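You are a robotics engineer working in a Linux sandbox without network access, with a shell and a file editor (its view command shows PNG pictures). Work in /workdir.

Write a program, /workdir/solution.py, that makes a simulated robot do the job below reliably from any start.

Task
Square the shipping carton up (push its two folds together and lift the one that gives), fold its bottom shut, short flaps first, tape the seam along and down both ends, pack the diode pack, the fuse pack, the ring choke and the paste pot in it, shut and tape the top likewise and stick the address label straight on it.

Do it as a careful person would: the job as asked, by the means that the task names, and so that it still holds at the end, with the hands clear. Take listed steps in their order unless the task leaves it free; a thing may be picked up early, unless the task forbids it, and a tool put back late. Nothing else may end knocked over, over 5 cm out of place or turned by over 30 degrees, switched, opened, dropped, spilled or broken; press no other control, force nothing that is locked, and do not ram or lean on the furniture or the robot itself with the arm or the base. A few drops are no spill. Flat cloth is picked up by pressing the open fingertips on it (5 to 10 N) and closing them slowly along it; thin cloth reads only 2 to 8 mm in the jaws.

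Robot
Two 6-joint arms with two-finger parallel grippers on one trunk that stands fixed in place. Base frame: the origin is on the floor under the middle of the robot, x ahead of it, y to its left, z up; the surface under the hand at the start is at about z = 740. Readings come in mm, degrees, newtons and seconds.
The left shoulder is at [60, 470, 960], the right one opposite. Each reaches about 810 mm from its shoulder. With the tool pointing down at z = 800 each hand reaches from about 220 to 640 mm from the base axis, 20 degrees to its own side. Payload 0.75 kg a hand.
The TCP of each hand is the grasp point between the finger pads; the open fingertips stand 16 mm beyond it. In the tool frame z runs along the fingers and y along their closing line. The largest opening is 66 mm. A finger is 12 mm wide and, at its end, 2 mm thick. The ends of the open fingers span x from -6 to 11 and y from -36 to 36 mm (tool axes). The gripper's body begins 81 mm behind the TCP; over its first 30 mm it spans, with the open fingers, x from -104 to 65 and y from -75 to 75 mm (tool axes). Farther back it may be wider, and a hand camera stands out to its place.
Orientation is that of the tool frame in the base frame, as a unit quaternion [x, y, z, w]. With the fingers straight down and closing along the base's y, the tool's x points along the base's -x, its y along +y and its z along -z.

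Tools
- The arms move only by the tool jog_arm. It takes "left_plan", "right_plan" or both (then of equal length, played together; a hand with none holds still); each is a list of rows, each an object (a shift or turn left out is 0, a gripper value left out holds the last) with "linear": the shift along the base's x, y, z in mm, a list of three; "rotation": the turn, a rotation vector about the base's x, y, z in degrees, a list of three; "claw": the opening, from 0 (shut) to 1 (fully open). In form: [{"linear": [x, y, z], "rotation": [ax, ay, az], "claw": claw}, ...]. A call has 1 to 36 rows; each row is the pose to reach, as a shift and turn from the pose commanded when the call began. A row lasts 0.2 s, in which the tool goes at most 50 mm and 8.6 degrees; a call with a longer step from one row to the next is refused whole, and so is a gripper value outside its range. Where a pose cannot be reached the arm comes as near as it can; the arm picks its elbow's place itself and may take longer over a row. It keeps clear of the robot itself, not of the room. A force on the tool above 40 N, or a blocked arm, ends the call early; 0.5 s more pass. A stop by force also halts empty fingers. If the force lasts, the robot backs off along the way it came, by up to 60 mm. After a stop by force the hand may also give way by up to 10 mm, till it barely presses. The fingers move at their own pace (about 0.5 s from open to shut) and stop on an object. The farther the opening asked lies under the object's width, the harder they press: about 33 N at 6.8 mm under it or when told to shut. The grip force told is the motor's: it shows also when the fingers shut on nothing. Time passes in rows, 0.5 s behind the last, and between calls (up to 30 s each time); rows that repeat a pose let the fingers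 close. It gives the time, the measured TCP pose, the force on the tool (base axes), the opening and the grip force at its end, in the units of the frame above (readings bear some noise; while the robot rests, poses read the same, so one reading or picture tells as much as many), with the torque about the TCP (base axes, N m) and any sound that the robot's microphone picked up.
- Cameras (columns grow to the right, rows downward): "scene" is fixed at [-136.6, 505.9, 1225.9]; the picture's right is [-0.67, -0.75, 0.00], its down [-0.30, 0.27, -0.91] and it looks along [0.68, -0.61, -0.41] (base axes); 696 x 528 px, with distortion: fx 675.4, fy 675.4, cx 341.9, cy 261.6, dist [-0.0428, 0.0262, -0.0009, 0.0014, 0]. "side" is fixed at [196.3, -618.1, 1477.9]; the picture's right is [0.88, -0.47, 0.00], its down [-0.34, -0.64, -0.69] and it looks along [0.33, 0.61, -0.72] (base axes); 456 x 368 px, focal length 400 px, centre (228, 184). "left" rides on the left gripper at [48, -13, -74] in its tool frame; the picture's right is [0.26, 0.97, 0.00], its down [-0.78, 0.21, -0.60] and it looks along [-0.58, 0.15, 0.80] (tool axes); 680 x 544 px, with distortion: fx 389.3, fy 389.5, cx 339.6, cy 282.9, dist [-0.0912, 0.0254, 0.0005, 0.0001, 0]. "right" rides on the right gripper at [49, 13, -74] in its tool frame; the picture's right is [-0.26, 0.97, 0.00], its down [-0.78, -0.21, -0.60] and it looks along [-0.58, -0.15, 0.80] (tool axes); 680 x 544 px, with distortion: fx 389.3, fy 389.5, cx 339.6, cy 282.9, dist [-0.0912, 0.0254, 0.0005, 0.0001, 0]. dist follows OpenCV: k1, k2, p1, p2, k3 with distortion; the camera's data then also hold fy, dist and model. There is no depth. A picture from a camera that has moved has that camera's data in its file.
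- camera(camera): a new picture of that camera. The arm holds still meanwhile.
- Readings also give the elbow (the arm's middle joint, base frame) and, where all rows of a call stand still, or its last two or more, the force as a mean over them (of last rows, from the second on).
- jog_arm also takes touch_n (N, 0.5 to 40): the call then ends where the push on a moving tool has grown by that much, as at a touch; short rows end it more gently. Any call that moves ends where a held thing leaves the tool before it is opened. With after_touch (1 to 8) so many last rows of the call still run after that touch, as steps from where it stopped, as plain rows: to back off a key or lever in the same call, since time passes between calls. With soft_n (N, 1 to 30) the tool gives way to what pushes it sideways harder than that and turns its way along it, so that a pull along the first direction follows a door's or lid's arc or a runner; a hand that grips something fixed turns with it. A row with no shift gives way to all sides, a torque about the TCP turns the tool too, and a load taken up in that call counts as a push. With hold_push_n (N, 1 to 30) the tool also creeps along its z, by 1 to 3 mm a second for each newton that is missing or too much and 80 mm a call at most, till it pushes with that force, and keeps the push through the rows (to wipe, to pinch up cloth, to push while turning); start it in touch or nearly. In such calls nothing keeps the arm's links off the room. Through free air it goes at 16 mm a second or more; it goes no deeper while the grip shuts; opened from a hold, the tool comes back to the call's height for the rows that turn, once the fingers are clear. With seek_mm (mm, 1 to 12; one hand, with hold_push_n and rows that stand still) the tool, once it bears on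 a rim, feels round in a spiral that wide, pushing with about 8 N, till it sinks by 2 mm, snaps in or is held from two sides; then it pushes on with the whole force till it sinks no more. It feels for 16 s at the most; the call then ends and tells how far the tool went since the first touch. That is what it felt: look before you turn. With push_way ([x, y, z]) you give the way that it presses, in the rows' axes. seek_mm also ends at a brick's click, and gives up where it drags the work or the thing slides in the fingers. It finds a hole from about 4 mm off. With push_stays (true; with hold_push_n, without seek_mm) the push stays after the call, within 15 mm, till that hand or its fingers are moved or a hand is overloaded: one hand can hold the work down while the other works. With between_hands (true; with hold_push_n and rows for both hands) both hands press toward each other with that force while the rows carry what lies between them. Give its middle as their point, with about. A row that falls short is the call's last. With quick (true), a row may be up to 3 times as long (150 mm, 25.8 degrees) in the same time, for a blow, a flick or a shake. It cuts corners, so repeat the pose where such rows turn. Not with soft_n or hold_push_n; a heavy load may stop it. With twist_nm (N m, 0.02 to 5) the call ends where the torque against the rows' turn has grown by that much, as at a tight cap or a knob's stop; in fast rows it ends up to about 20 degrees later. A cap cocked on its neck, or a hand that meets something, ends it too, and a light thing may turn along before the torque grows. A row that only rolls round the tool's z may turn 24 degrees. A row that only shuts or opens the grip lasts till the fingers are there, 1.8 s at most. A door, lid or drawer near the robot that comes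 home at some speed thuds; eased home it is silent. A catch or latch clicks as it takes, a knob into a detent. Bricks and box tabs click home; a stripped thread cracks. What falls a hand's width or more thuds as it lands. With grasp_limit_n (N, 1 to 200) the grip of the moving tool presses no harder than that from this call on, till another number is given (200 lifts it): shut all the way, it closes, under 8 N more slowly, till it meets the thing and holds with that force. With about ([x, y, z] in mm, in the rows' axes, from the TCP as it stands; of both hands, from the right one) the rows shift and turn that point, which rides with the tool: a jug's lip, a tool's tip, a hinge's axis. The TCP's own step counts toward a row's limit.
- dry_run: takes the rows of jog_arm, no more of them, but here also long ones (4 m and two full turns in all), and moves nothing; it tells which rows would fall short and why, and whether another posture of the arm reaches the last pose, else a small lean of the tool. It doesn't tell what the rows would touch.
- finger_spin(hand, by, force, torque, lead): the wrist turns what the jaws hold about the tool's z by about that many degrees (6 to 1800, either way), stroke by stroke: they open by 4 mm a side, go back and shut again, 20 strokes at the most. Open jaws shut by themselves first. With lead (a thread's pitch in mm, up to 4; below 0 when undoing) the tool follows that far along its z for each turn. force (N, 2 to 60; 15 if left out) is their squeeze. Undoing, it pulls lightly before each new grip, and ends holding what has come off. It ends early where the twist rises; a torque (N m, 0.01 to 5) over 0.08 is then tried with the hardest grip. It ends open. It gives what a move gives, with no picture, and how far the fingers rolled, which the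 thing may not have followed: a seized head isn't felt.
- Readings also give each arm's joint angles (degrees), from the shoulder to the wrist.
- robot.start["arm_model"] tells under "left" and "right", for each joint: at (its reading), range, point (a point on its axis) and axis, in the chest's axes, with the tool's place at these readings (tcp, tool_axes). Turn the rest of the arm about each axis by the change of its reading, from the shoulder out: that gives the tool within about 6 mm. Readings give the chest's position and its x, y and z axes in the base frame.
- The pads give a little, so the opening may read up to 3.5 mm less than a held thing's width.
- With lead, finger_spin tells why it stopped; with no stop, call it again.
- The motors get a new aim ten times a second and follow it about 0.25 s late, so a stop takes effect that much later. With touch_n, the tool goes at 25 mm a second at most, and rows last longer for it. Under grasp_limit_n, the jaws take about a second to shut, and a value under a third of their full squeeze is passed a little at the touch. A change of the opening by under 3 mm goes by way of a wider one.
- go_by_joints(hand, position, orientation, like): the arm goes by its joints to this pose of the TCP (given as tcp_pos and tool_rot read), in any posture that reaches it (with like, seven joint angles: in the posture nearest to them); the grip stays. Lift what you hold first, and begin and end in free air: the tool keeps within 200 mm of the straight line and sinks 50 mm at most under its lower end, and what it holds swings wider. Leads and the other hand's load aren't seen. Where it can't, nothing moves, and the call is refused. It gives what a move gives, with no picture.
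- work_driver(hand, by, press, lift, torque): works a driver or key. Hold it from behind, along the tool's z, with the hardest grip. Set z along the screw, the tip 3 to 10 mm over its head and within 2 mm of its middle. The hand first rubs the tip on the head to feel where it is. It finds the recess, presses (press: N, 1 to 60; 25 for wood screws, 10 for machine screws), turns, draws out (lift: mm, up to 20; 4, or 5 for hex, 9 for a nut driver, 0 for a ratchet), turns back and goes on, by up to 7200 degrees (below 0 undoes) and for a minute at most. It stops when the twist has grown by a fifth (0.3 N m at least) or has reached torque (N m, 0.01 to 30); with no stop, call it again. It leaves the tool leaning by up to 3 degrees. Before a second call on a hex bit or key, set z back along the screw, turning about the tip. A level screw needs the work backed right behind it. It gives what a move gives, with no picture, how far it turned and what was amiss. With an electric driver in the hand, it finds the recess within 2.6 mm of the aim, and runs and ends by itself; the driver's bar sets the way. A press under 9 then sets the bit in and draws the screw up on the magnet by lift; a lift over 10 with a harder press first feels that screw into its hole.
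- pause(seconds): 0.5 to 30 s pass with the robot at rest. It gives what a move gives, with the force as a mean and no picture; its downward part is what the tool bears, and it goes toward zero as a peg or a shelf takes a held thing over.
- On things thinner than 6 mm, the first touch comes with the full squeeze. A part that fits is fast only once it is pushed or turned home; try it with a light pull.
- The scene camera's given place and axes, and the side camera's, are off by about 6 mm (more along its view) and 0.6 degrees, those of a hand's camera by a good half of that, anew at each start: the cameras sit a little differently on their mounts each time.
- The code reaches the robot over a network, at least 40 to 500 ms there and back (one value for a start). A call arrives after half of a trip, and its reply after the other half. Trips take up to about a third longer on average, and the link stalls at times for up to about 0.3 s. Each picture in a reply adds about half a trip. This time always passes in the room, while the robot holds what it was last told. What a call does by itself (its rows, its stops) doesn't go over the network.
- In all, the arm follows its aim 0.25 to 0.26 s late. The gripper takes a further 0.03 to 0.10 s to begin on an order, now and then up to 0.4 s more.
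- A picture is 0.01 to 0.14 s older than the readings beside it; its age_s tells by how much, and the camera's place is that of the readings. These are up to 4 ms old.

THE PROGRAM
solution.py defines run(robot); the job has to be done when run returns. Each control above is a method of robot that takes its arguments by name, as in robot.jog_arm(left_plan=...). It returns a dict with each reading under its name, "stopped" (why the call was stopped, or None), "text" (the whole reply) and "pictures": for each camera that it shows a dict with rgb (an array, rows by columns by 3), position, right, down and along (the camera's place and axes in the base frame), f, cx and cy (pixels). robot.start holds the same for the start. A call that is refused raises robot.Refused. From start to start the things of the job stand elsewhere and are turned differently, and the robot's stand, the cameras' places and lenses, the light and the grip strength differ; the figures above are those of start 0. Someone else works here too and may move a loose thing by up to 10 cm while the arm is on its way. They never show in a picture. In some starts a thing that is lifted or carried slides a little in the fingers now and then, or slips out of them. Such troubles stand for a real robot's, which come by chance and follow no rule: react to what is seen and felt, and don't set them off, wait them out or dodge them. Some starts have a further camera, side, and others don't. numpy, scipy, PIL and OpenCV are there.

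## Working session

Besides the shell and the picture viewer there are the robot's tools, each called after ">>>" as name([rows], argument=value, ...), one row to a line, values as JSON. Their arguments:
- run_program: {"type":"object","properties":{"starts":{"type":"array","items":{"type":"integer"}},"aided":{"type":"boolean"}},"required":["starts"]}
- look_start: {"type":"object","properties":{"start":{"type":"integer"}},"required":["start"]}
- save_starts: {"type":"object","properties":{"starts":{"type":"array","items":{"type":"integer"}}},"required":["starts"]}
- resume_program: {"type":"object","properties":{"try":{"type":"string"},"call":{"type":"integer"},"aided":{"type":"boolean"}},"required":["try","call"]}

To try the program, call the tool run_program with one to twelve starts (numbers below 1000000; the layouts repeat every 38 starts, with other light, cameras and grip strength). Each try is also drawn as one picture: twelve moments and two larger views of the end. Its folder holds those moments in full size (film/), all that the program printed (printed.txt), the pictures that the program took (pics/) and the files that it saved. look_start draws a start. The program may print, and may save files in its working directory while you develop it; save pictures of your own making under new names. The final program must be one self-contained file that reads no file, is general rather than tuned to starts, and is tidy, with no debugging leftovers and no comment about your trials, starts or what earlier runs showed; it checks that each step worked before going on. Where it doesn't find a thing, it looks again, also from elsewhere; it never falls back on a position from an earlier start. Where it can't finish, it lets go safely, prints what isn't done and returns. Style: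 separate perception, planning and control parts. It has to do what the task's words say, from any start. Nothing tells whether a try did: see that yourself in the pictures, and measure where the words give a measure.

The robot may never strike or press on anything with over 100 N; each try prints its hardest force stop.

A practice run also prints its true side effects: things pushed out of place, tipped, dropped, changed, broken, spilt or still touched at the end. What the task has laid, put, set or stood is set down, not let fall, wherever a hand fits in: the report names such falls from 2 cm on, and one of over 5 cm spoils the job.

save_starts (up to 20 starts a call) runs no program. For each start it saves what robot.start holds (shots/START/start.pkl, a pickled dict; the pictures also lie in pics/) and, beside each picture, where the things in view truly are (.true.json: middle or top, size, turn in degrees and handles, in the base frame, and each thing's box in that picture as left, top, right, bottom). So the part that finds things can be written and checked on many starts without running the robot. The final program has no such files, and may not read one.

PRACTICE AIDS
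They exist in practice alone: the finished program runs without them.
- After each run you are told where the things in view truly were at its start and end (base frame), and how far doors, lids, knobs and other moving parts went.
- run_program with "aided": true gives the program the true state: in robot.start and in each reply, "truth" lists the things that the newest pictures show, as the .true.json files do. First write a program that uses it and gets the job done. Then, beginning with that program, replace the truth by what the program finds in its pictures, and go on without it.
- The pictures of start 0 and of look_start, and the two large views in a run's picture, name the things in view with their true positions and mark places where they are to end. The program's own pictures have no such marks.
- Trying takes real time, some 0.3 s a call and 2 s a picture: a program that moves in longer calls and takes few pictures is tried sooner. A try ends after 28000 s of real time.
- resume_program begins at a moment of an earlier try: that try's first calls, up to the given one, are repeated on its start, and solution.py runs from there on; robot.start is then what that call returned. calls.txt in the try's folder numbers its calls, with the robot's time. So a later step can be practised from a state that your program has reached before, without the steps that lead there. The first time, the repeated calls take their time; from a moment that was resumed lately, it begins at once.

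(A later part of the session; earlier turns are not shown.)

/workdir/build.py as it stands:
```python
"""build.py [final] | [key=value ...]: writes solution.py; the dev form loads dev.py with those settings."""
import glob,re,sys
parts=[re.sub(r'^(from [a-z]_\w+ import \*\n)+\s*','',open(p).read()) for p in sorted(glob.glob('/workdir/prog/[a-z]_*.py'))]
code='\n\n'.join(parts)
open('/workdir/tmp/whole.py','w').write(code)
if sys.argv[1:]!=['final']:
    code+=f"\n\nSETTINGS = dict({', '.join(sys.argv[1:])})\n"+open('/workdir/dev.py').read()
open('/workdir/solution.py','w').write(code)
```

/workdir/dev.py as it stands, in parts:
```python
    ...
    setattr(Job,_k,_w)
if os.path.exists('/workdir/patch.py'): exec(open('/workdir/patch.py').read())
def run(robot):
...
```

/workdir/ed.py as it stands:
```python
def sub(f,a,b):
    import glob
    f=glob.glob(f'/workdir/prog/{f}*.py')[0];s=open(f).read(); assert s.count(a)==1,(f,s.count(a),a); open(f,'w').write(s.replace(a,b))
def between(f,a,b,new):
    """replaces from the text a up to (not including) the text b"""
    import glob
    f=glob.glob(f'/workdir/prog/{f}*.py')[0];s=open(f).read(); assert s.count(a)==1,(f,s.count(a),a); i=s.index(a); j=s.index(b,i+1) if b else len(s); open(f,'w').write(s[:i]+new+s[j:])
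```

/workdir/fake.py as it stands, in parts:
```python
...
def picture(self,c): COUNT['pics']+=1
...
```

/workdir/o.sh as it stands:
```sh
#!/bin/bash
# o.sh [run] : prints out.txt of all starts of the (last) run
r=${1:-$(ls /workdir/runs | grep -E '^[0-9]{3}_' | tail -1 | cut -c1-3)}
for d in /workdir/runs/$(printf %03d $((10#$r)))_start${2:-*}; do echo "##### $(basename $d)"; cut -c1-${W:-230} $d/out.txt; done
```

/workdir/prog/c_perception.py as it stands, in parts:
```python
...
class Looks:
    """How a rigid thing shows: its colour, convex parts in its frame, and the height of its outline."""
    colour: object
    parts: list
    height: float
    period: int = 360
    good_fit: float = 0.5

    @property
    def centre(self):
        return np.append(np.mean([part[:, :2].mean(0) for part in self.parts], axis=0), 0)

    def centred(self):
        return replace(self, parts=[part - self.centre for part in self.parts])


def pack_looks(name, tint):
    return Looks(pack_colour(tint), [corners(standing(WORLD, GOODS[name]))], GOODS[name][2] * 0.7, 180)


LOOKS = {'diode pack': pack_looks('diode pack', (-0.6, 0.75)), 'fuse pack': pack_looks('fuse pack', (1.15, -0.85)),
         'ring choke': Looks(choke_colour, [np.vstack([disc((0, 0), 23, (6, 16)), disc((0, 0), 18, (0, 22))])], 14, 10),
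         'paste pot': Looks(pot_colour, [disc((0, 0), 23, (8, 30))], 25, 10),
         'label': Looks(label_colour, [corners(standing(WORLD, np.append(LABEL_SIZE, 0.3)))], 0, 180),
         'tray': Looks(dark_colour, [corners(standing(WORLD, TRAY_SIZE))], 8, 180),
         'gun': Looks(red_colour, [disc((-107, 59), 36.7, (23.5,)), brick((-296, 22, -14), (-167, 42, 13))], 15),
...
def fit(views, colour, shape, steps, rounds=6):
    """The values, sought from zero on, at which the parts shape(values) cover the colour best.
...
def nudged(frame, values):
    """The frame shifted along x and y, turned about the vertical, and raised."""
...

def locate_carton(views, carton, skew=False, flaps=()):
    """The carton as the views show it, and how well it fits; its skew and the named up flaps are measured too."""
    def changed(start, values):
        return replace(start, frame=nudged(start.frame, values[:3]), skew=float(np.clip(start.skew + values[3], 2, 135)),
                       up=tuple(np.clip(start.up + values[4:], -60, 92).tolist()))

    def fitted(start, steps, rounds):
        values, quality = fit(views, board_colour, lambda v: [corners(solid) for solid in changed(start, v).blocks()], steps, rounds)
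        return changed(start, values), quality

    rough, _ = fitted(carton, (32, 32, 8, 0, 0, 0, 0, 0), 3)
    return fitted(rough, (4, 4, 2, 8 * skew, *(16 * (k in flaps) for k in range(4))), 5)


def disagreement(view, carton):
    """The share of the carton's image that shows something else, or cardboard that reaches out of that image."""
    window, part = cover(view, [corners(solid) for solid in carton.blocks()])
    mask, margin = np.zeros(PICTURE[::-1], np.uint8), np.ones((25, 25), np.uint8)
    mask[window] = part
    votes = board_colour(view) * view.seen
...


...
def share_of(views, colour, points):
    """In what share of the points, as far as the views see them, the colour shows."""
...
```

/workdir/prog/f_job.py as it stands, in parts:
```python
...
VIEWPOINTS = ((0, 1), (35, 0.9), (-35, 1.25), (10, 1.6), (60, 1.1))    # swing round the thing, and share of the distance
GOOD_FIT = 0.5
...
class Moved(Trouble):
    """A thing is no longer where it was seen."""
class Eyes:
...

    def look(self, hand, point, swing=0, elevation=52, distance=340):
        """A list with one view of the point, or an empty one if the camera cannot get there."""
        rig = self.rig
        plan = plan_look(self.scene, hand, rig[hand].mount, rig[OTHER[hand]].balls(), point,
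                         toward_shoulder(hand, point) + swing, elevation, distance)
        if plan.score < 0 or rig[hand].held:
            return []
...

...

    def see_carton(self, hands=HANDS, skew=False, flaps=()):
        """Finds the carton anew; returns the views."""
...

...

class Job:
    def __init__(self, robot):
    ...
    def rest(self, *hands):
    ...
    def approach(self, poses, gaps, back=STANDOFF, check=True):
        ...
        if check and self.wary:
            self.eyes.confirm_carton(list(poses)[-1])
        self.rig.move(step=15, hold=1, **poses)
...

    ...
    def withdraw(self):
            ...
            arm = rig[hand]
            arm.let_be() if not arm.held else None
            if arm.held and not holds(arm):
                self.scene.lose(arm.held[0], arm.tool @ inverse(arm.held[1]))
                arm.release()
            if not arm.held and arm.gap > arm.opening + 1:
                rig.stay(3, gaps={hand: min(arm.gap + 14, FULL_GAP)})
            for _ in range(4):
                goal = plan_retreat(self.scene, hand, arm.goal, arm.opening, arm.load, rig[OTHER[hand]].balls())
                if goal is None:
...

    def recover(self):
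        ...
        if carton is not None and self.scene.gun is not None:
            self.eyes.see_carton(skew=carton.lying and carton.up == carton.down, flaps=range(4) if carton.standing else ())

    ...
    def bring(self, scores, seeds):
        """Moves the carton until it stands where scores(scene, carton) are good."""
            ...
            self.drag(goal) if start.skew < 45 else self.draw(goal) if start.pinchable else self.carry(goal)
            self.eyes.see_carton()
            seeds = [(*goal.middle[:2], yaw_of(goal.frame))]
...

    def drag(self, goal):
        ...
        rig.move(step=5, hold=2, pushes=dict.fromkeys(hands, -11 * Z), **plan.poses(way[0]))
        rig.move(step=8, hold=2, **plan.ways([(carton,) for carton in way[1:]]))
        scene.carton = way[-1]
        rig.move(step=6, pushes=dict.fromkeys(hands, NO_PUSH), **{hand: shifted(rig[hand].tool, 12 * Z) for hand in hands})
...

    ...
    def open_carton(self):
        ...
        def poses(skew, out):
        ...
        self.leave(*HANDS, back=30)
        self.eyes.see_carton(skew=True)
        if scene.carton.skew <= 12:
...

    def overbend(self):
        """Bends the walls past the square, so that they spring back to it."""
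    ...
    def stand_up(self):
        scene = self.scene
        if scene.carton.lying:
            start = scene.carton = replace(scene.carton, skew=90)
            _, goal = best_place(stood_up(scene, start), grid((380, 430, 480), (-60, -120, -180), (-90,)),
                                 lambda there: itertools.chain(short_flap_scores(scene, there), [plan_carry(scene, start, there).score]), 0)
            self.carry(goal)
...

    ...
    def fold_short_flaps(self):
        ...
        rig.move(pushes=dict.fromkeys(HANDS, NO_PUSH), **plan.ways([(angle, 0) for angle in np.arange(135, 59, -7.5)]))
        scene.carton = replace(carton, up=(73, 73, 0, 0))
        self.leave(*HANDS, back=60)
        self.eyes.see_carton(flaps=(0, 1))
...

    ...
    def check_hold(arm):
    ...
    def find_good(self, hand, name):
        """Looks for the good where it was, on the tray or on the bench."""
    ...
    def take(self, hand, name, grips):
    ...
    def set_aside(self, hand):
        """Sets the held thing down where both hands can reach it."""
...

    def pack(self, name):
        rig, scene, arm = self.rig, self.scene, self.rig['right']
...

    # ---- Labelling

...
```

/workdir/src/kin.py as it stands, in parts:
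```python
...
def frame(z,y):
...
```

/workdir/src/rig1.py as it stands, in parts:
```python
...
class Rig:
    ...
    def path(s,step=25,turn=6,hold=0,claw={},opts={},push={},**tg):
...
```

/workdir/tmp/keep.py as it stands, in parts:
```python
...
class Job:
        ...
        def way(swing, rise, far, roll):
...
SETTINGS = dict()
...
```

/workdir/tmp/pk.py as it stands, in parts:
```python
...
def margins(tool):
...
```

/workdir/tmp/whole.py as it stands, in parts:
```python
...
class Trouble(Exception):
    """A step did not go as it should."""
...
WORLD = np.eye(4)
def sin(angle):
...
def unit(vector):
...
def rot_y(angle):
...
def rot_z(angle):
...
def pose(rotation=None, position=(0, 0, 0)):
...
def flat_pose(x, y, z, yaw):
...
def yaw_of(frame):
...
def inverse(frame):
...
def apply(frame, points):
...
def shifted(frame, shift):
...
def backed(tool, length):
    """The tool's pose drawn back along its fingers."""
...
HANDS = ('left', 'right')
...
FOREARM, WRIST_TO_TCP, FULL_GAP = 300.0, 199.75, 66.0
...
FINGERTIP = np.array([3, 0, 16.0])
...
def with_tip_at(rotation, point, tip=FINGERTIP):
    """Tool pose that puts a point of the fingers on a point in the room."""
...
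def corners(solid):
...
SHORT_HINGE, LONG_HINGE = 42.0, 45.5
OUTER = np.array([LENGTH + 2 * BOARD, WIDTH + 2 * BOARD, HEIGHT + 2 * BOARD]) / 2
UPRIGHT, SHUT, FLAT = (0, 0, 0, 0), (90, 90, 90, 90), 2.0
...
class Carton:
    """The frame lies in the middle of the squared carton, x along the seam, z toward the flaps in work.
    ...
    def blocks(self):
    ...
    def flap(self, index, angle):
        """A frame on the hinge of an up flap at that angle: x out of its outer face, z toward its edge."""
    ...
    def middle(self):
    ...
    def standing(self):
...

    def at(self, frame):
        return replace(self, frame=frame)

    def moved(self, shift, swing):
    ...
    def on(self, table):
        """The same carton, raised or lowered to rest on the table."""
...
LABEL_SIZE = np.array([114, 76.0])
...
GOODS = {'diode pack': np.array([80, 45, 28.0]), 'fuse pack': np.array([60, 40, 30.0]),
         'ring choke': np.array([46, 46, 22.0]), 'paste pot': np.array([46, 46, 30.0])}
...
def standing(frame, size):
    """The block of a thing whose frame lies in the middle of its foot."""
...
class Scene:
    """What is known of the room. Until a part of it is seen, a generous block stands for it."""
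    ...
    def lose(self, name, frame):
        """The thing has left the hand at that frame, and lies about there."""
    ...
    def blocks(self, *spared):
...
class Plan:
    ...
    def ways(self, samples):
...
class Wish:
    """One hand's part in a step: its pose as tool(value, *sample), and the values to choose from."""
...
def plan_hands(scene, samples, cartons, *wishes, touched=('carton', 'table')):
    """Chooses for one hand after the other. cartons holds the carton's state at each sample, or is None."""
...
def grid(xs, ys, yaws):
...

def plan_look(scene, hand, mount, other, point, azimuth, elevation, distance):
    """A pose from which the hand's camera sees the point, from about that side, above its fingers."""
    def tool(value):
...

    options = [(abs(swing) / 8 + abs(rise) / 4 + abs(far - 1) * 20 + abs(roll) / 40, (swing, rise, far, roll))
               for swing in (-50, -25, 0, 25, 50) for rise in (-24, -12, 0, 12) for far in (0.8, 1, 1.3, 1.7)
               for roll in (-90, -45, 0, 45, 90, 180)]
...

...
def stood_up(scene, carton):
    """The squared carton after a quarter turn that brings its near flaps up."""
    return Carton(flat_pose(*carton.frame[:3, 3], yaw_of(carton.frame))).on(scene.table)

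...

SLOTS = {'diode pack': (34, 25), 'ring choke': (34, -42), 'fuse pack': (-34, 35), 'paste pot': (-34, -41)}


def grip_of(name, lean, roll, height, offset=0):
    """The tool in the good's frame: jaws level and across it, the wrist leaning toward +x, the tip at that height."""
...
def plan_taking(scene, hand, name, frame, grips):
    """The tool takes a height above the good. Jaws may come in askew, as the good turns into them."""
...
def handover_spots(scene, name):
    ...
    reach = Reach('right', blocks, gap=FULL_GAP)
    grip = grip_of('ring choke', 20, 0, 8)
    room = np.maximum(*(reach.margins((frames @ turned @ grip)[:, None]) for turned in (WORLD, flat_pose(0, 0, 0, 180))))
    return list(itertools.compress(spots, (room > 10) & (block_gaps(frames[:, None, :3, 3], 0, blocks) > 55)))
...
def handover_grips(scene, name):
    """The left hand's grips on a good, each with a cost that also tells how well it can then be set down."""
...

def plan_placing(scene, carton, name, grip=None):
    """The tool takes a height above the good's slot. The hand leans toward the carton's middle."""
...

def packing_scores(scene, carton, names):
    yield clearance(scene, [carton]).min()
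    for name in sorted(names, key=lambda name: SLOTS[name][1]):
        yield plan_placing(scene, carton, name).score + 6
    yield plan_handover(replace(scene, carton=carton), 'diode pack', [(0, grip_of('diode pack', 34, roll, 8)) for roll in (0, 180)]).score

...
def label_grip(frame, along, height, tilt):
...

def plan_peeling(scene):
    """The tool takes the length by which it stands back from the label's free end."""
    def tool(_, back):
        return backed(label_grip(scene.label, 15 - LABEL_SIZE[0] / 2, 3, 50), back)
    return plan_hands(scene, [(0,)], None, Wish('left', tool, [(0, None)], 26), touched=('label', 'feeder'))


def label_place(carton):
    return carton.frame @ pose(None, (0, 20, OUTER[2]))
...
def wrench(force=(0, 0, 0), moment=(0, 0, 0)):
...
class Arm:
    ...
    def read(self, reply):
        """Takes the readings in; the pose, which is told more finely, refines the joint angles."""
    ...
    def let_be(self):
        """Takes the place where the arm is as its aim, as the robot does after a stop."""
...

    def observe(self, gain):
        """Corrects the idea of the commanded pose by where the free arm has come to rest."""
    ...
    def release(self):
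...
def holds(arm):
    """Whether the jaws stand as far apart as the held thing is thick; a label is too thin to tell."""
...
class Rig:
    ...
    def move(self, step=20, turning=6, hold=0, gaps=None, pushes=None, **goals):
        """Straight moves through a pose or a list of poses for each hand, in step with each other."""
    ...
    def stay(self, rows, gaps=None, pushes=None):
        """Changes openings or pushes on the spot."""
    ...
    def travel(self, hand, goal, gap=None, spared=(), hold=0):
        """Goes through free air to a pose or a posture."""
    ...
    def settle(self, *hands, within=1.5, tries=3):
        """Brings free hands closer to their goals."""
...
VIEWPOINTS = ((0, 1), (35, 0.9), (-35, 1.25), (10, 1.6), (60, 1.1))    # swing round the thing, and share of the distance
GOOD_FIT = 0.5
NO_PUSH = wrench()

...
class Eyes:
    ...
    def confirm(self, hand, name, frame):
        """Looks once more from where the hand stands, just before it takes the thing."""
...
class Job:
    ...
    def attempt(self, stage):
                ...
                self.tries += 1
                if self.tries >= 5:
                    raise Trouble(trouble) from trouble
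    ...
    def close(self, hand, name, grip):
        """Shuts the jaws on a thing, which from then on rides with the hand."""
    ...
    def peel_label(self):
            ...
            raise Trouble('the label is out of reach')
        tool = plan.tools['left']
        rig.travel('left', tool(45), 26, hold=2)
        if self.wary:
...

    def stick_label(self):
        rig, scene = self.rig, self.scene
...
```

```bash
cd /workdir; python - <<'E'
from ed import *
# models
sub('b_','''    def at(self, frame):
        return replace(self, frame=frame)
''','''    @property
    def loose(self):
        """Whether the walls can still swing, with no flap folded between them."""
        return max(self.up + self.down) < 45

    def at(self, frame):
        return replace(self, frame=frame)

    def skewed(self, skew):
        """The same carton with its walls swung; one that lies keeps its lowest wall, any other its middle."""
        carton = replace(self, skew=float(np.clip(skew, FLAT, 135)))
        return carton if self.lying else carton.at(shifted(self.frame, self.middle - carton.middle))
''')
# perception
between('c_','def locate_carton','def disagreement','''def locate_carton(views, carton, flaps=()):
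    """The carton as the views show it, and how well it fits; the named up flaps are measured too."""
    def changed(start, values):
        return replace(start, frame=nudged(start.frame, values[:3]),
                       up=tuple(np.clip(start.up + values[4:], -60, 92).tolist())).skewed(start.skew + values[3])

    def fitted(start, steps, rounds):
        values, quality = fit(views, board_colour, lambda v: [corners(solid) for solid in changed(start, v).blocks()], steps, rounds)
        return changed(start, values), quality

    rough, _ = fitted(carton, (32, 32, 8, 0, 0, 0, 0, 0), 3)
    return fitted(rough, (4, 4, 2, 8 * carton.loose, *(16 * (k in flaps) for k in range(4))), 5)


''')
# packing planner
sub('d_s',"""SLOTS = {'diode pack': (34, 25), 'ring choke': (34, -42), 'fuse pack': (-34, 35), 'paste pot': (-34, -41)}
""","""SLOTS = {'diode pack': (32, 26), 'ring choke': (22, -43), 'fuse pack': (-32, 36), 'paste pot': (-41, -43)}
PACKING_LEAN = 30
""")
between('d_s','def plan_placing','def packing_scores','''def packing_grip(name):
    """High on the good and toward its outer end, so that the gripper's body just passes over the long flap."""
    return grip_of(name, PACKING_LEAN, 0, 6 if name == 'ring choke' else 13, abs(SLOTS[name][1]) - 43)


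def slot_of(carton, name):
    along, across = SLOTS[name]
    return carton.frame @ flat_pose(along, across, -SHORT_HINGE, -90 * np.sign(across))


def plan_placing(scene, carton, name):
    """The hand enters steeply and near the middle, and leans over once its camera is between the flaps.

    The tool takes the height above the slot.
    """
    along, across = SLOTS[name]
    grip, tilt = packing_grip(name), max(abs(along) - 22, 0) / 2

    def tool(_, height):
        steeper, inward, nearer = (np.interp(height, (0, 16, 36), shares) for shares in ((0, 6, 12), (0, 4, 8), (0, 0, 0.5)))
        rotation = rot_y(-np.sign(along) * tilt * (1 - 2 * nearer)) @ rot_z(-90 * np.sign(across))
        floor = -SHORT_HINGE + 4 + GOODS[name][1] / 2 * sin(tilt)
        tip = apply(pose(rotation, (along * (1 - nearer), across - np.sign(across) * inward, floor + height)) @ grip, FINGERTIP)
        return carton.frame @ with_tip_at(rotation @ rot_y(-steeper) @ grip[:3, :3], tip)

    return plan_hands(replace(scene, goods={}), [(170,), (36,), (0,)], None, Wish('right', tool, [(0, None)], FULL_GAP, standoff=0))


''')
sub('d_s',"""    for name in sorted(names, key=lambda name: SLOTS[name][1]):
        yield plan_placing(scene, carton, name).score + 6
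""","""    for name in names:
        yield plan_placing(scene, carton, name).score
""")
sub('d_s',"grip = grip_of('ring choke', 20, 0, 8)\n","grip = packing_grip('ring choke')\n")
sub('d_s','''    """The squared carton after a quarter turn that brings its near flaps up."""
    return Carton(flat_pose(*carton.frame[:3, 3], yaw_of(carton.frame))).on(scene.table)''','''    """The squared carton after a quarter turn that brings its near flaps up."""
    return Carton(flat_pose(*carton.skewed(90).middle, yaw_of(carton.frame))).on(scene.table)''')
# job
between('f_','    def see_carton','class Job','''    def see_carton(self, hands=HANDS, flaps=()):
        """Finds the carton anew; returns the views."""
        scene = self.scene
        for swing, far in VIEWPOINTS[:4]:
            views = [view for hand in hands for view in self.look(hand, scene.carton.middle, swing, 52, 420 * far)]
            fits = [locate_carton(views, state, flaps) for state in (scene.carton, *self.other_states)]
            carton, quality = max(fits, key=lambda found: found[1])
            if quality > GOOD_FIT:
                scene.carton, self.other_states = carton, ()
                return views
        raise Trouble('the carton was not found')

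    def confirm_carton(self, *hands):
        if any(disagreement(self.rig.picture(hand), self.scene.carton) > 0.1 for hand in hands):
            raise Moved('the carton is not where it was seen')


''')
sub('f_',"self.eyes.confirm_carton(list(poses)[-1])","self.eyes.confirm_carton(*poses)")
sub('f_',"self.eyes.see_carton(skew=carton.lying and carton.up == carton.down, flaps=range(4) if carton.standing else ())","self.eyes.see_carton(flaps=(2, 3) if carton.standing else ())")
s=open('prog/f_job.py').read().replace("see_carton(skew=True)","see_carton()");open('prog/f_job.py','w').write(s)
sub('f_',"""        rig.move(step=8, hold=2, **plan.ways([(carton,) for carton in way[1:]]))
""","""        for before, after in itertools.pairwise(way[::2]):
            goals = plan.poses(after)
            rig.stay(2, pushes={hand: 5 * unit((goals[hand] - plan.tools[hand](before))[:3, 3] + 1e-6 * Z) - 11 * Z for hand in hands})
            rig.move(step=8, hold=1, **goals)
""")
sub('f_',"""        if scene.carton.lying:
            start = scene.carton = replace(scene.carton, skew=90)
""","""        if scene.carton.lying:
            self.overbend()
            start = scene.carton = scene.carton.skewed(90)
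""")
sub('f_',"scene.carton = replace(carton, up=(73, 73, 0, 0))\n        self.leave","scene.carton = replace(carton.skewed(90), up=(73, 73, 0, 0))\n        self.leave")
sub('f_',"""            arm.let_be() if not arm.held else None
            if arm.held and not holds(arm):
                self.scene.lose(arm.held[0], arm.tool @ inverse(arm.held[1]))
                arm.release()
            if not arm.held and arm.gap > arm.opening + 1:
                rig.stay(3, gaps={hand: min(arm.gap + 14, FULL_GAP)})
""","""            if arm.held and not holds(arm):
                self.scene.lose(arm.held[0], arm.tool @ inverse(arm.held[1]))
                arm.release()
            if not arm.held:
                arm.ease()
                rig.stay(3, gaps={hand: min(arm.gap + 14, FULL_GAP) if arm.gap > arm.opening + 1 else arm.opening})
""")
sub('e_','''    def observe(self, gain):''','''    def ease(self):
        """Makes the place where the arm is its goal, so that with the next move it pushes no more."""
        self.target, self.push = self.joints, wrench()

    def observe(self, gain):''')
between('f_','    def pack(self','    # ---- Labelling','''    def fetch_good(self, name):
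        """Gets the good into the right hand, by way of the left one if it lies too far off."""
        rig, scene, grips = self.rig, self.scene, [(0, packing_grip(name))]
        if not rig['left'].held:
            self.bring(functools.partial(packing_scores, names=list(scene.goods)), grid((400, 460, 520), (-220, -280, -340), (0, -45, -90)))
            if plan_taking(scene, 'right', name, scene.goods[name], grips)[0].score < 0:
                self.rest('right')
                self.find_good('left', name)
                self.take('left', name, handover_grips(scene, name))
        if rig['left'].held:
            self.set_aside('left')
        self.rest('left')
        self.find_good('right', name)
        self.take('right', name, grips)

    def put_in(self, name):
        rig, arm = self.rig, self.rig['right']
        plan = plan_placing(self.scene, self.scene.carton, name)
        if plan.score < 0:
            self.set_aside('right')
            raise Trouble('the hand cannot reach into the carton')
        tool = plan.tools['right']
        rig.travel('right', tool(170), hold=2)
        if self.wary:
            self.eyes.confirm_carton('right')
        rig.settle('right')
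        rig.move(step=12, hold=1, right=tool(36))
        rig.move(step=6, turning=3, hold=2, right=[tool(16), tool(0)])
        self.check_hold(arm)
        rig.stay(4, gaps={'right': GOODS[name][1] + 7})
        arm.release()
        rig.move(step=12, turning=4, right=[tool(16), tool(36), tool(170)])

    def pack(self, name):
        rig, scene = self.rig, self.scene
        if name in scene.goods and scene.carton.covers(scene.goods[name][:3, 3]):
            scene.take(name)
        if name in scene.goods or rig['left'].held:
            self.fetch_good(name)
        if rig['right'].held:
            self.put_in(name)
        self.eyes.see_carton(('right',))
        if not self.eyes.see_inside(name):
            raise Trouble(f'the {name} is not in the carton')

''')
sub('f_','''    def confirm_carton(self, *hands):''','''    def see_inside(self, name):
        """Whether a look from above shows the good in the carton."""
        carton = self.scene.carton
        views = self.look('right', carton.middle, 0, 90, 280, steady=True)
        plane = [(x, y, GOODS[name][2] - SHORT_HINGE) for x in range(-96, 97, 4) for y in range(-66, 67, 4)]
        return bool(views) and share_of(views, LOOKS[name].colour, apply(carton.frame, plane)) > 0.015

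    def confirm_carton(self, *hands):''')
sub('f_',"def look(self, hand, point, swing=0, elevation=52, distance=340):","def look(self, hand, point, swing=0, elevation=52, distance=340, steady=False):")
sub('f_',"+ swing, elevation, distance)","+ swing, elevation, distance, steady)")
sub('d_s',"azimuth, elevation, distance):\n    \"\"\"A pose from which the hand's camera sees the point, from about that side, above its fingers.\"\"\"","azimuth, elevation, distance, steady):\n    \"\"\"A pose from which the hand's camera sees the point from about that side; if steady, at just that elevation.\"\"\"")
sub('d_s',"for rise in (-24, -12, 0, 12) for far","for rise in ((0,) if steady else (-24, -12, 0, 12)) for far")
sub('b_','''    def at(self, frame):
        return replace(self, frame=frame)
''','''    def covers(self, point):
        return (np.abs(apply(inverse(self.frame), point)[:2]) < OUTER[:2]).all()

    def at(self, frame):
        return replace(self, frame=frame)
''')
E
python build.py final; cat > tmp/t.py <<'E'
import sys;sys.path.insert(0,'/workdir/tmp')
from pk import *
sc=Scene();c=Carton(WORLD)
for name in GOODS:
    t=plan_placing(sc,c,name).tools['right'];g=packing_grip(name)
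    for h in (100,60,36,26,16,8,0):
        T=t(h);F=pose(rot_z(180))@T if SLOTS[name][1]>0 else T
        m=margins(F);P=apply(T@inverse(g),corners(standing(WORLD,GOODS[name])))
        print(name,h,apply(T,FINGERTIP)+(0,0,42),{k:round(v) for k,v in m.items() if v<12},'good',round(70-np.abs(P[:,1]).max()),round(P[:,2].min()+42))
E
python tmp/t.py; python fake.py 0
```

```text
diode pack 100 [ 16.   39.3 119. ] {} good 9 102
diode pack 60 [16.  39.3 79. ] {'rail_u': 11} good 9 62
diode pack 36 [16.  39.3 55. ] {'rail_u': 9} good 9 38
diode pack 26 [23.4 41.3 44.9] {'rail_u': 5} good 8 28
diode pack 16 [30.9 43.3 34.9] {'rail_u': 1, 'cam+': 10, 'block-': 7} good 7 18
diode pack 8 [30.9 45.3 26.9] {'rail_u': 1, 'cam+': 8, 'block-': 4} good 5 11
diode pack 0 [30.9 47.3 18.9] {'rail_u': 1, 'body+': 4, 'cam+': 7, 'block-': 2} good 4 4
fuse pack 100 [-16.   39.9 118.7] {} good 9 102
fuse pack 60 [-16.   39.9  78.7] {'rail_u': 11} good 9 62
fuse pack 36 [-16.   39.9  54.7] {'rail_u': 9} good 9 38
fuse pack 26 [-23.4  41.9  44.7] {'rail_u': 5} good 8 28
fuse pack 16 [-30.9  43.9  34.7] {'rail_u': 1, 'cam+': 11, 'block-': 7} good 6 18
fuse pack 8 [-30.9  45.9  26.7] {'rail_u': 1, 'cam+': 9, 'block-': 4} good 5 11
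fuse pack 0 [-30.9  47.9  18.7] {'rail_u': 1, 'body+': 5, 'cam+': 7, 'block-': 1} good 4 4
ring choke 100 [ 11.  -39.6 110. ] {} good 9 100
ring choke 60 [ 11.  -39.6  70. ] {} good 9 60
ring choke 36 [ 11.  -39.6  46. ] {} good 9 36
ring choke 26 [ 16.5 -41.6  36. ] {'rail_u': 8, 'block-': 8} good 8 27
ring choke 16 [ 22.  -43.6  26. ] {'rail_u': 3, 'cam+': 11, 'block-': 3} good 6 18
ring choke 8 [ 22.  -45.6  18. ] {'rail_u': 3, 'body+': 12, 'cam+': 9, 'block-': 0} good 5 11
ring choke 0 [ 22.  -47.6  10. ] {'rail_u': 3, 'body+': 2, 'cam+': 7, 'block-': -1} good 4 4
paste pot 100 [-20.5 -39.9 120.8] {} good 9 104
paste pot 60 [-20.5 -39.9  80.8] {} good 9 64
paste pot 36 [-20.5 -39.9  56.8] {'rail_u': 4} good 9 40
paste pot 26 [-29.7 -41.9  46.8] {'rail_u': 3} good 8 29
paste pot 16 [-38.9 -43.9  36.6] {'rail_u': 1, 'cam+': 11, 'block-': 7} good 6 18
paste pot 8 [-38.9 -45.9  28.6] {'rail_u': 0, 'cam+': 9, 'block-': 4} good 5 11
paste pot 0 [-38.9 -47.9  20.6] {'rail_u': -1, 'body+': 5, 'cam+': 7, 'block-': 1} good 4 4
0 FAIL 16 sticking the label on ['[0:0s]', '[1:0s]', 'drag(476,-126,-90)', '[2:11s]', '[3:1s]', 'carry(476,-56,-90)', '[4:5s]', '[5:1s]', 'draw(408,-158,0)', '[6:4s]', '[7:2s]', 'carry(408,-122,0)', 'carry(408,-122,180)', '[8:6s]', 'draw(412,-244,0)', '[9:2s]', '[10:2s]', '[11:1s]', '[12:1s]', 'draw(406,-168,-50)', '[13:7s]', 'draw(420,-170,0)', '[14:5s]', '[15:2s]', 'carry(416,-130,-25)'] Traceback (most recent call last):
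  File "/workdir/tmp/whole.py", line 2552, in peel_label
    rig.move(step=10, left=[shifted(tool(0), 20 * Z - 5 * scene.feeder[:3, 0]), shifted(tool(0), 80 * Z), shifted(tool(0), 170 * Z)])
                                    ~~~~^^^
  File "/workdir/tmp/whole.py", line 1623, in tool
    return backed(label_grip(scene.label, 15 - LABEL_SIZE[0] / 2, 3, 50), back)
                  ~~~~~~~~~~^^^^^^^^^^^^^^^^^^^^^^^^^^^^^^^^^^^^^^^^^^^^
  File "/workdir/tmp/whole.py", line 1617, in label_grip
    return frame @ with_tip_at(axes_from((cos(tilt), 0, -sin(tilt)), Y), np.array([along, 0, height]))
           ~~~~~~^~~~~~~~~~~~~~~~~~~~~~~~~~~~~~~~~~~~~~~~~~~~~~~~~~~~~~~~~~~~~~~~~~~~~~~~~~~~~~~~~~~~~
ValueError: matmul: Input operand 0 does not have enough dimensions (has 0, gufunc core with signature (n?,k),(k,m?)->(n?,m?) requires 1)
```

```bash
cd /workdir; python - <<'E'
from ed import *
sub('d_s',"'paste pot': (-41, -43)}","'paste pot': (-37, -43)}")
sub('d_s',"max(abs(along) - 22, 0) / 2","(abs(along) - 14) / 2")
sub('d_s',"tilt * (1 - 2 * nearer)","tilt * (1 - nearer)")
between('d_s',"def plan_peeling","def label_place",'''def plan_peeling(scene):
    tool = label_grip(scene.label, 15 - LABEL_SIZE[0] / 2, 3, 50)
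    return plan_hands(scene, [()], None, Wish('left', lambda _: tool, [(0, None)], 26), touched=('label', 'feeder'))


''')
between('f_',"        tool = plan.tools['left']\n        rig.travel('left', tool(45), 26, hold=2)","    def stick_label",'''        tool = plan.tools['left']()
        rig.travel('left', backed(tool, 45), 26, hold=2)
        if self.wary:
            self.eyes.confirm('left', 'label', scene.label)
        rig.move(step=6, hold=1, left=tool)
        rig.settle('left')
        self.close('left', 'label', inverse(scene.label) @ tool)
        rig.move(step=10, left=[shifted(tool, 20 * Z - 5 * scene.feeder[:3, 0]), shifted(tool, 80 * Z), shifted(tool, 170 * Z)])

''')
E
python build.py final; python tmp/t.py | grep -E ' (36|16|0) \['; python fake.py 0; export nobuild=1; (python fake.py 3 9 15 16 27 34 1 2 4 5 6 7 8 10 11 12 13 14 > tmp/f1.txt 2>&1 &) ; python build.py until=9
```

```text
diode pack 36 [15.  39.3 56.5] {} good 9 38
diode pack 16 [30.  43.3 36.4] {'rail_u': 9, 'cam+': 10, 'block-': 7} good 7 18
diode pack 0 [30.  47.3 20.4] {'rail_u': 8, 'body+': 4, 'cam+': 7, 'block-': 2} good 4 4
fuse pack 36 [-15.   39.9  56.1] {} good 9 38
fuse pack 16 [-30.   43.9  36. ] {'rail_u': 9, 'cam+': 11, 'block-': 7} good 6 18
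fuse pack 0 [-30.   47.9  20. ] {'rail_u': 8, 'body+': 5, 'cam+': 7, 'block-': 1} good 4 4
ring choke 36 [ 10.8 -39.6  47.6] {} good 9 37
ring choke 16 [ 21.6 -43.6  27.6] {'rail_u': 9, 'cam+': 11, 'block-': 3} good 6 18
ring choke 0 [ 21.6 -47.6  11.6] {'rail_u': 9, 'body+': 2, 'cam+': 7, 'block-': -1} good 4 4
paste pot 36 [-17.2 -39.9  57.5] {} good 9 39
paste pot 16 [-34.4 -43.9  37.3] {'rail_u': 8, 'cam+': 11, 'block-': 6} good 6 18
paste pot 0 [-34.4 -47.9  21.3] {'rail_u': 7, 'body+': 5, 'cam+': 7, 'block-': 1} good 4 4
0 ok [0:0s] [1:0s] drag(476,-126,-90) [2:10s] [3:1s] carry(476,-56,-90) [4:5s] [5:1s] draw(408,-158,0) [6:3s] [7:2s] carry(408,-122,0) carry(408,-122,180) [8:6s] draw(412,-244,0) [9:2s] [10:2s] [11:2s] [12:1s] draw(406,-168,-50) [13:8s] draw(420,-170,0) [14:3s] [15:1s] carry(416,-130,-25) [16:11s] {'calls': 440, 'rows': 4389, 'pics': 101} 59s
```

```bash
cd /workdir; python - <<'E'
from ed import *
sub('f_',"if self.tries >= 5:","if self.tries >= TRIES:")
sub('f_',"GOOD_FIT = 0.5\n","GOOD_FIT, TRIES = 0.5, 5\n")
s=open('dev.py').read().replace("if os.path.exists('/workdir/patch.py')","TRIES=SETTINGS.get('tries',TRIES)\nif os.path.exists('/workdir/patch.py')");open('dev.py','w').write(s)
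E
python build.py tries=2
```

```text
(no output)
```

>>> run_program(starts=[0,9,27], aided=true)

```text
start 0: the program ran to its end; ended at 457 s after 177 calls; force stops 0; side effects: none; picture: runs/052_start0/film.png
truly, at the start (base frame, mm): shipping carton middle [476.0, -103.0, 742.0], turned -80.0 degrees; diode pack middle [593.0, 246.0, 759.0], turned -83.0 degrees; shipping carton inside top [437.0, -110.0, 813.0], turned -80.0 degrees; fuse pack middle [604.0, 150.0, 760.0], turned -83.0 degrees; ring choke middle [517.0, 240.0, 756.0], turned -83.0 degrees; paste pot middle [528.0, 146.0, 760.0], turned -83.0 degrees; address label middle [344.0, 214.0, 815.0], turned -93.0 degrees; label feeder middle [370.0, 213.0, 777.0], turned -93.0 degrees; shipping carton left bottom flap middle [395.0, -87.0, 748.0], turned to 0.0 degrees (shut 90.0, open 0.0); shipping carton front bottom flap middle [396.0, -117.0, 742.0], turned to 0.0 degrees (shut 90.0, open 0.0); shipping carton left wall middle [471.0, -74.0, 748.0], turned to 2.0 degrees (shut 90.0, open 0.0); shipping carton back bottom flap middle [419.0, -255.0, 751.0], turned to 0.0 degrees (shut 90.0, open 0.0); goods tray middle [560.0, 200.0, 746.0], turned -83.0 degrees; shipping carton left top flap middle [548.0, -61.0, 748.0], turned to 0.0 degrees (shut 90.0, open 0.0); shipping carton right bottom flap middle [428.0, -284.0, 744.0], turned to -0.0 degrees (shut 90.0, open 0.0); shipping carton back wall middle [499.0, -241.0, 751.0], turned to 178.0 degrees (shut 90.0, open 0.0)
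truly, at the end (base frame, mm): shipping carton middle [444.0, -9.0, 742.0], turned -91.0 degrees; diode pack middle [596.0, 251.0, 759.0], turned -85.0 degrees; shipping carton inside top [405.0, -8.0, 813.0], turned -91.0 degrees; fuse pack middle [605.0, 154.0, 760.0], turned -85.0 degrees; ring choke middle [520.0, 247.0, 756.0], turned -85.0 degrees; paste pot middle [529.0, 153.0, 760.0], turned -85.0 degrees; address label middle [344.0, 214.0, 815.0], turned -93.0 degrees; shipping carton back bottom flap middle [363.0, -36.0, 882.0], turned to 0.0 degrees (shut 90.0, open 0.0); shipping carton back wall middle [444.0, -37.0, 882.0], turned to 101.9 degrees (shut 90.0, open 0.0); shipping carton right bottom flap middle [366.0, -124.0, 812.0], turned to 0.0 degrees (shut 90.0, open 0.0); shipping carton left bottom flap middle [368.0, 80.0, 813.0], turned to 0.3 degrees (shut 90.0, open 0.0); shipping carton right wall middle [443.0, -125.0, 812.0], turned to 78.1 degrees (shut 90.0, open 0.0); shipping carton left wall middle [446.0, 79.0, 813.0], turned to 78.1 degrees (shut 90.0, open 0.0); shipping carton back top flap middle [525.0, -38.0, 882.0], turned to 0.0 degrees (shut 90.0, open 0.0); label feeder middle [370.0, 213.0, 777.0], turned -93.0 degrees; shipping carton left top flap middle [523.0, 78.0, 813.0], turned to 0.2 degrees (shut 90.0, open 0.0)
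truly, parts that move: shipping carton left bottom flap turns from 90 (shut) to 0 (open) degrees: 0 at the start, 0 to 0.3 on the way, 0.3 at the end; shipping carton front bottom flap turns from 90 (shut) to 0 (open) degrees: 0 at the start, -3.7 to 1.5 on the way, 0 at the end; shipping carton left wall turns from 90 (shut) to 0 (open) degrees: 2 at the start, 2 to 135 on the way, 78.1 at the end; shipping carton back bottom flap turns from 90 (shut) to 0 (open) degrees: 0 at the start, 0 to 0 on the way, 0 at the end; shipping carton left top flap turns from 90 (shut) to 0 (open) degrees: 0 at the start, -0.4 to 0.2 on the way, 0.2 at the end; shipping carton right bottom flap turns from 90 (shut) to 0 (open) degrees: -0 at the start, -0 to -0 on the way, 0 at the end; shipping carton back wall turns from 90 (shut) to 0 (open) degrees: 178 at the start, 45 to 178 on the way, 101.9 at the end; shipping carton back top flap turns from 90 (shut) to 0 (open) degrees: 0 at the start, 0 to 0 on the way, 0 at the end

start 9: the program ran to its end; ended at 398 s after 159 calls; force stops 0; side effects: none; picture: runs/052_start9/film.png
truly, at the start (base frame, mm): shipping carton middle [477.0, -53.0, 742.0], turned -90.0 degrees; diode pack middle [532.0, 250.0, 759.0], turned -2.0 degrees; shipping carton inside top [437.0, -53.0, 813.0], turned -90.0 degrees; fuse pack middle [629.0, 246.0, 760.0], turned -2.0 degrees; ring choke middle [525.0, 174.0, 756.0], turned -2.0 degrees; paste pot middle [620.0, 170.0, 760.0], turned -2.0 degrees; address label middle [352.0, 260.0, 815.0], turned -92.0 degrees; label feeder middle [378.0, 259.0, 777.0], turned -92.0 degrees; shipping carton back bottom flap middle [396.0, -193.0, 751.0], turned to 0.0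 degrees (shut 90.0, open 0.0); shipping carton front bottom flap middle [395.0, -53.0, 742.0], turned to 0.0 degrees (shut 90.0, open 0.0); shipping carton left bottom flap middle [399.0, -23.0, 748.0], turned to 0.0 degrees (shut 90.0, open 0.0); shipping carton right bottom flap middle [400.0, -223.0, 744.0], turned to -0.0 degrees (shut 90.0, open 0.0); goods tray middle [572.0, 210.0, 746.0], turned -2.0 degrees; shipping carton back wall middle [477.0, -193.0, 751.0], turned to 178.0 degrees (shut 90.0, open 0.0); shipping carton left wall middle [477.0, -23.0, 748.0], turned to 2.0 degrees (shut 90.0, open 0.0); shipping carton right wall middle [478.0, -223.0, 744.0], turned to 2.0 degrees (shut 90.0, open 0.0)
truly, at the end (base frame, mm): shipping carton middle [449.0, 9.0, 744.0], turned -78.0 degrees; diode pack middle [532.0, 251.0, 759.0], turned -3.0 degrees; shipping carton inside top [408.0, 0.0, 814.0], turned -78.0 degrees; fuse pack middle [629.0, 247.0, 760.0], turned -3.0 degrees; ring choke middle [525.0, 175.0, 756.0], turned -3.0 degrees; paste pot middle [620.0, 171.0, 760.0], turned -3.0 degrees; address label middle [352.0, 260.0, 815.0], turned -92.0 degrees; shipping carton back bottom flap middle [374.0, -46.0, 880.0], turned to 0.6 degrees (shut 90.0, open 0.0); shipping carton back wall middle [453.0, -29.0, 882.0], turned to 105.3 degrees (shut 90.0, open 0.0); shipping carton left bottom flap middle [354.0, 74.0, 813.0], turned to -0.0 degrees (shut 90.0, open 0.0); shipping carton right bottom flap middle [396.0, -125.0, 810.0], turned to 0.4 degrees (shut 90.0, open 0.0); shipping carton left wall middle [430.0, 90.0, 814.0], turned to 74.7 degrees (shut 90.0, open 0.0); shipping carton back top flap middle [533.0, -12.0, 885.0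], turned to -1.1 degrees (shut 90.0, open 0.0); shipping carton right wall middle [472.0, -110.0, 812.0], turned to 74.7 degrees (shut 90.0, open 0.0); shipping carton left top flap middle [506.0, 105.0, 816.0], turned to 0.5 degrees (shut 90.0, open 0.0); label feeder middle [378.0, 259.0, 777.0], turned -92.0 degrees
truly, parts that move: shipping carton back bottom flap turns from 90 (shut) to 0 (open) degrees: 0 at the start, -3.8 to 0.6 on the way, 0.6 at the end; shipping carton front bottom flap turns from 90 (shut) to 0 (open) degrees: 0 at the start, -0.6 to 2.1 on the way, 1.3 at the end; shipping carton left bottom flap turns from 90 (shut) to 0 (open) degrees: 0 at the start, 0 to 0 on the way, -0 at the end; shipping carton right bottom flap turns from 90 (shut) to 0 (open) degrees: -0 at the start, -0 to 0.6 on the way, 0.4 at the end; shipping carton back wall turns from 90 (shut) to 0 (open) degrees: 178 at the start, 45 to 178 on the way, 105.3 at the end; shipping carton left wall turns from 90 (shut) to 0 (open) degrees: 2 at the start, 2 to 133.9 on the way, 74.7 at the end; shipping carton right wall turns from 90 (shut) to 0 (open) degrees: 2 at the start, 2 to 135 on the way, 74.7 at the end; shipping carton right top flap turns from 90 (shut) to 0 (open) degrees: -0 at the start, -0 to -0 on the way, -0 at the end

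start 27: the program ran to its end; ended at 525 s after 202 calls; force stops 0; side effects: none; picture: runs/052_start27/film.png
truly, at the start (base frame, mm): shipping carton middle [388.0, -102.0, 742.0], turned -59.0 degrees; diode pack middle [620.0, 235.0, 759.0], turned -86.0 degrees; shipping carton inside top [354.0, -123.0, 813.0], turned -59.0 degrees; fuse pack middle [627.0, 138.0, 760.0], turned -86.0 degrees; ring choke middle [544.0, 233.0, 756.0], turned -86.0 degrees; paste pot middle [551.0, 138.0, 760.0], turned -86.0 degrees; address label middle [328.0, 143.0, 815.0], turned -76.0 degrees; label feeder middle [353.0, 149.0, 777.0], turned -76.0 degrees; shipping carton left bottom flap middle [306.0, -116.0, 748.0], turned to 0.0 degrees (shut 90.0, open 0.0); shipping carton front bottom flap middle [318.0, -144.0, 742.0], turned to 0.0 degrees (shut 90.0, open 0.0); shipping carton left wall middle [373.0, -76.0, 748.0], turned to 2.0 degrees (shut 90.0, open 0.0); shipping carton left top flap middle [439.0, -37.0, 748.0], turned to 0.0 degrees (shut 90.0, open 0.0); shipping carton back bottom flap middle [390.0, -264.0, 751.0], turned to 0.0 degrees (shut 90.0, open 0.0); shipping carton front top flap middle [458.0, -60.0, 742.0], turned to 0.0 degrees (shut 90.0, open 0.0); shipping carton back wall middle [460.0, -222.0, 751.0], turned to 178.0 degrees (shut 90.0, open 0.0); shipping carton right bottom flap middle [409.0, -288.0, 744.0], turned to -0.0 degrees (shut 90.0, open 0.0)
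truly, at the end (base frame, mm): shipping carton middle [396.0, -254.0, 856.0], turned 3.0 degrees; diode pack middle [620.0, 235.0, 759.0], turned -86.0 degrees; shipping carton inside top [393.0, -182.0, 896.0], turned 3.0 degrees; fuse pack middle [627.0, 138.0, 760.0], turned -86.0 degrees; ring choke middle [544.0, 233.0, 756.0], turned -86.0 degrees; paste pot middle [551.0, 138.0, 760.0], turned -86.0 degrees; address label middle [328.0, 143.0, 815.0], turned -76.0 degrees; shipping carton left bottom flap middle [327.0, -194.0, 934.0], turned to 1.2 degrees (shut 90.0, open 0.0); shipping carton front bottom flap middle [396.0, -254.0, 938.0], turned to 0.0 degrees (shut 90.0, open 0.0); shipping carton left wall middle [326.0, -194.0, 856.0], turned to 60.5 degrees (shut 90.0, open 0.0); shipping carton back bottom flap middle [459.0, -125.0, 938.0], turned to -0.1 degrees (shut 90.0, open 0.0); shipping carton right bottom flap middle [529.0, -186.0, 934.0], turned to 0.3 degrees (shut 90.0, open 0.0)
truly, parts that move: shipping carton left bottom flap turns from 90 (shut) to 0 (open) degrees: 0 at the start, 0 to 5 on the way, 1.2 at the end; shipping carton front bottom flap turns from 90 (shut) to 0 (open) degrees: 0 at the start, -1.4 to 1.2 on the way, 0 at the end; shipping carton left wall turns from 90 (shut) to 0 (open) degrees: 2 at the start, 2 to 129.4 on the way, 60.5 at the end; shipping carton left top flap turns from 90 (shut) to 0 (open) degrees: 0 at the start, 0 to 0 on the way, 0 at the end; shipping carton back bottom flap turns from 90 (shut) to 0 (open) degrees: 0 at the start, -2.1 to 0.6 on the way, -0.1 at the end; shipping carton front top flap turns from 90 (shut) to 0 (open) degrees: 0 at the start, 0 to 1.3 on the way, 1 at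 the end; shipping carton back wall turns from 90 (shut) to 0 (open) degrees: 178 at the start, 45 to 178 on the way, 119.5 at the end; shipping carton right bottom flap turns from 90 (shut) to 0 (open) degrees: -0 at the start, -0 to 6.1 on the way, 0.3 at the end
```

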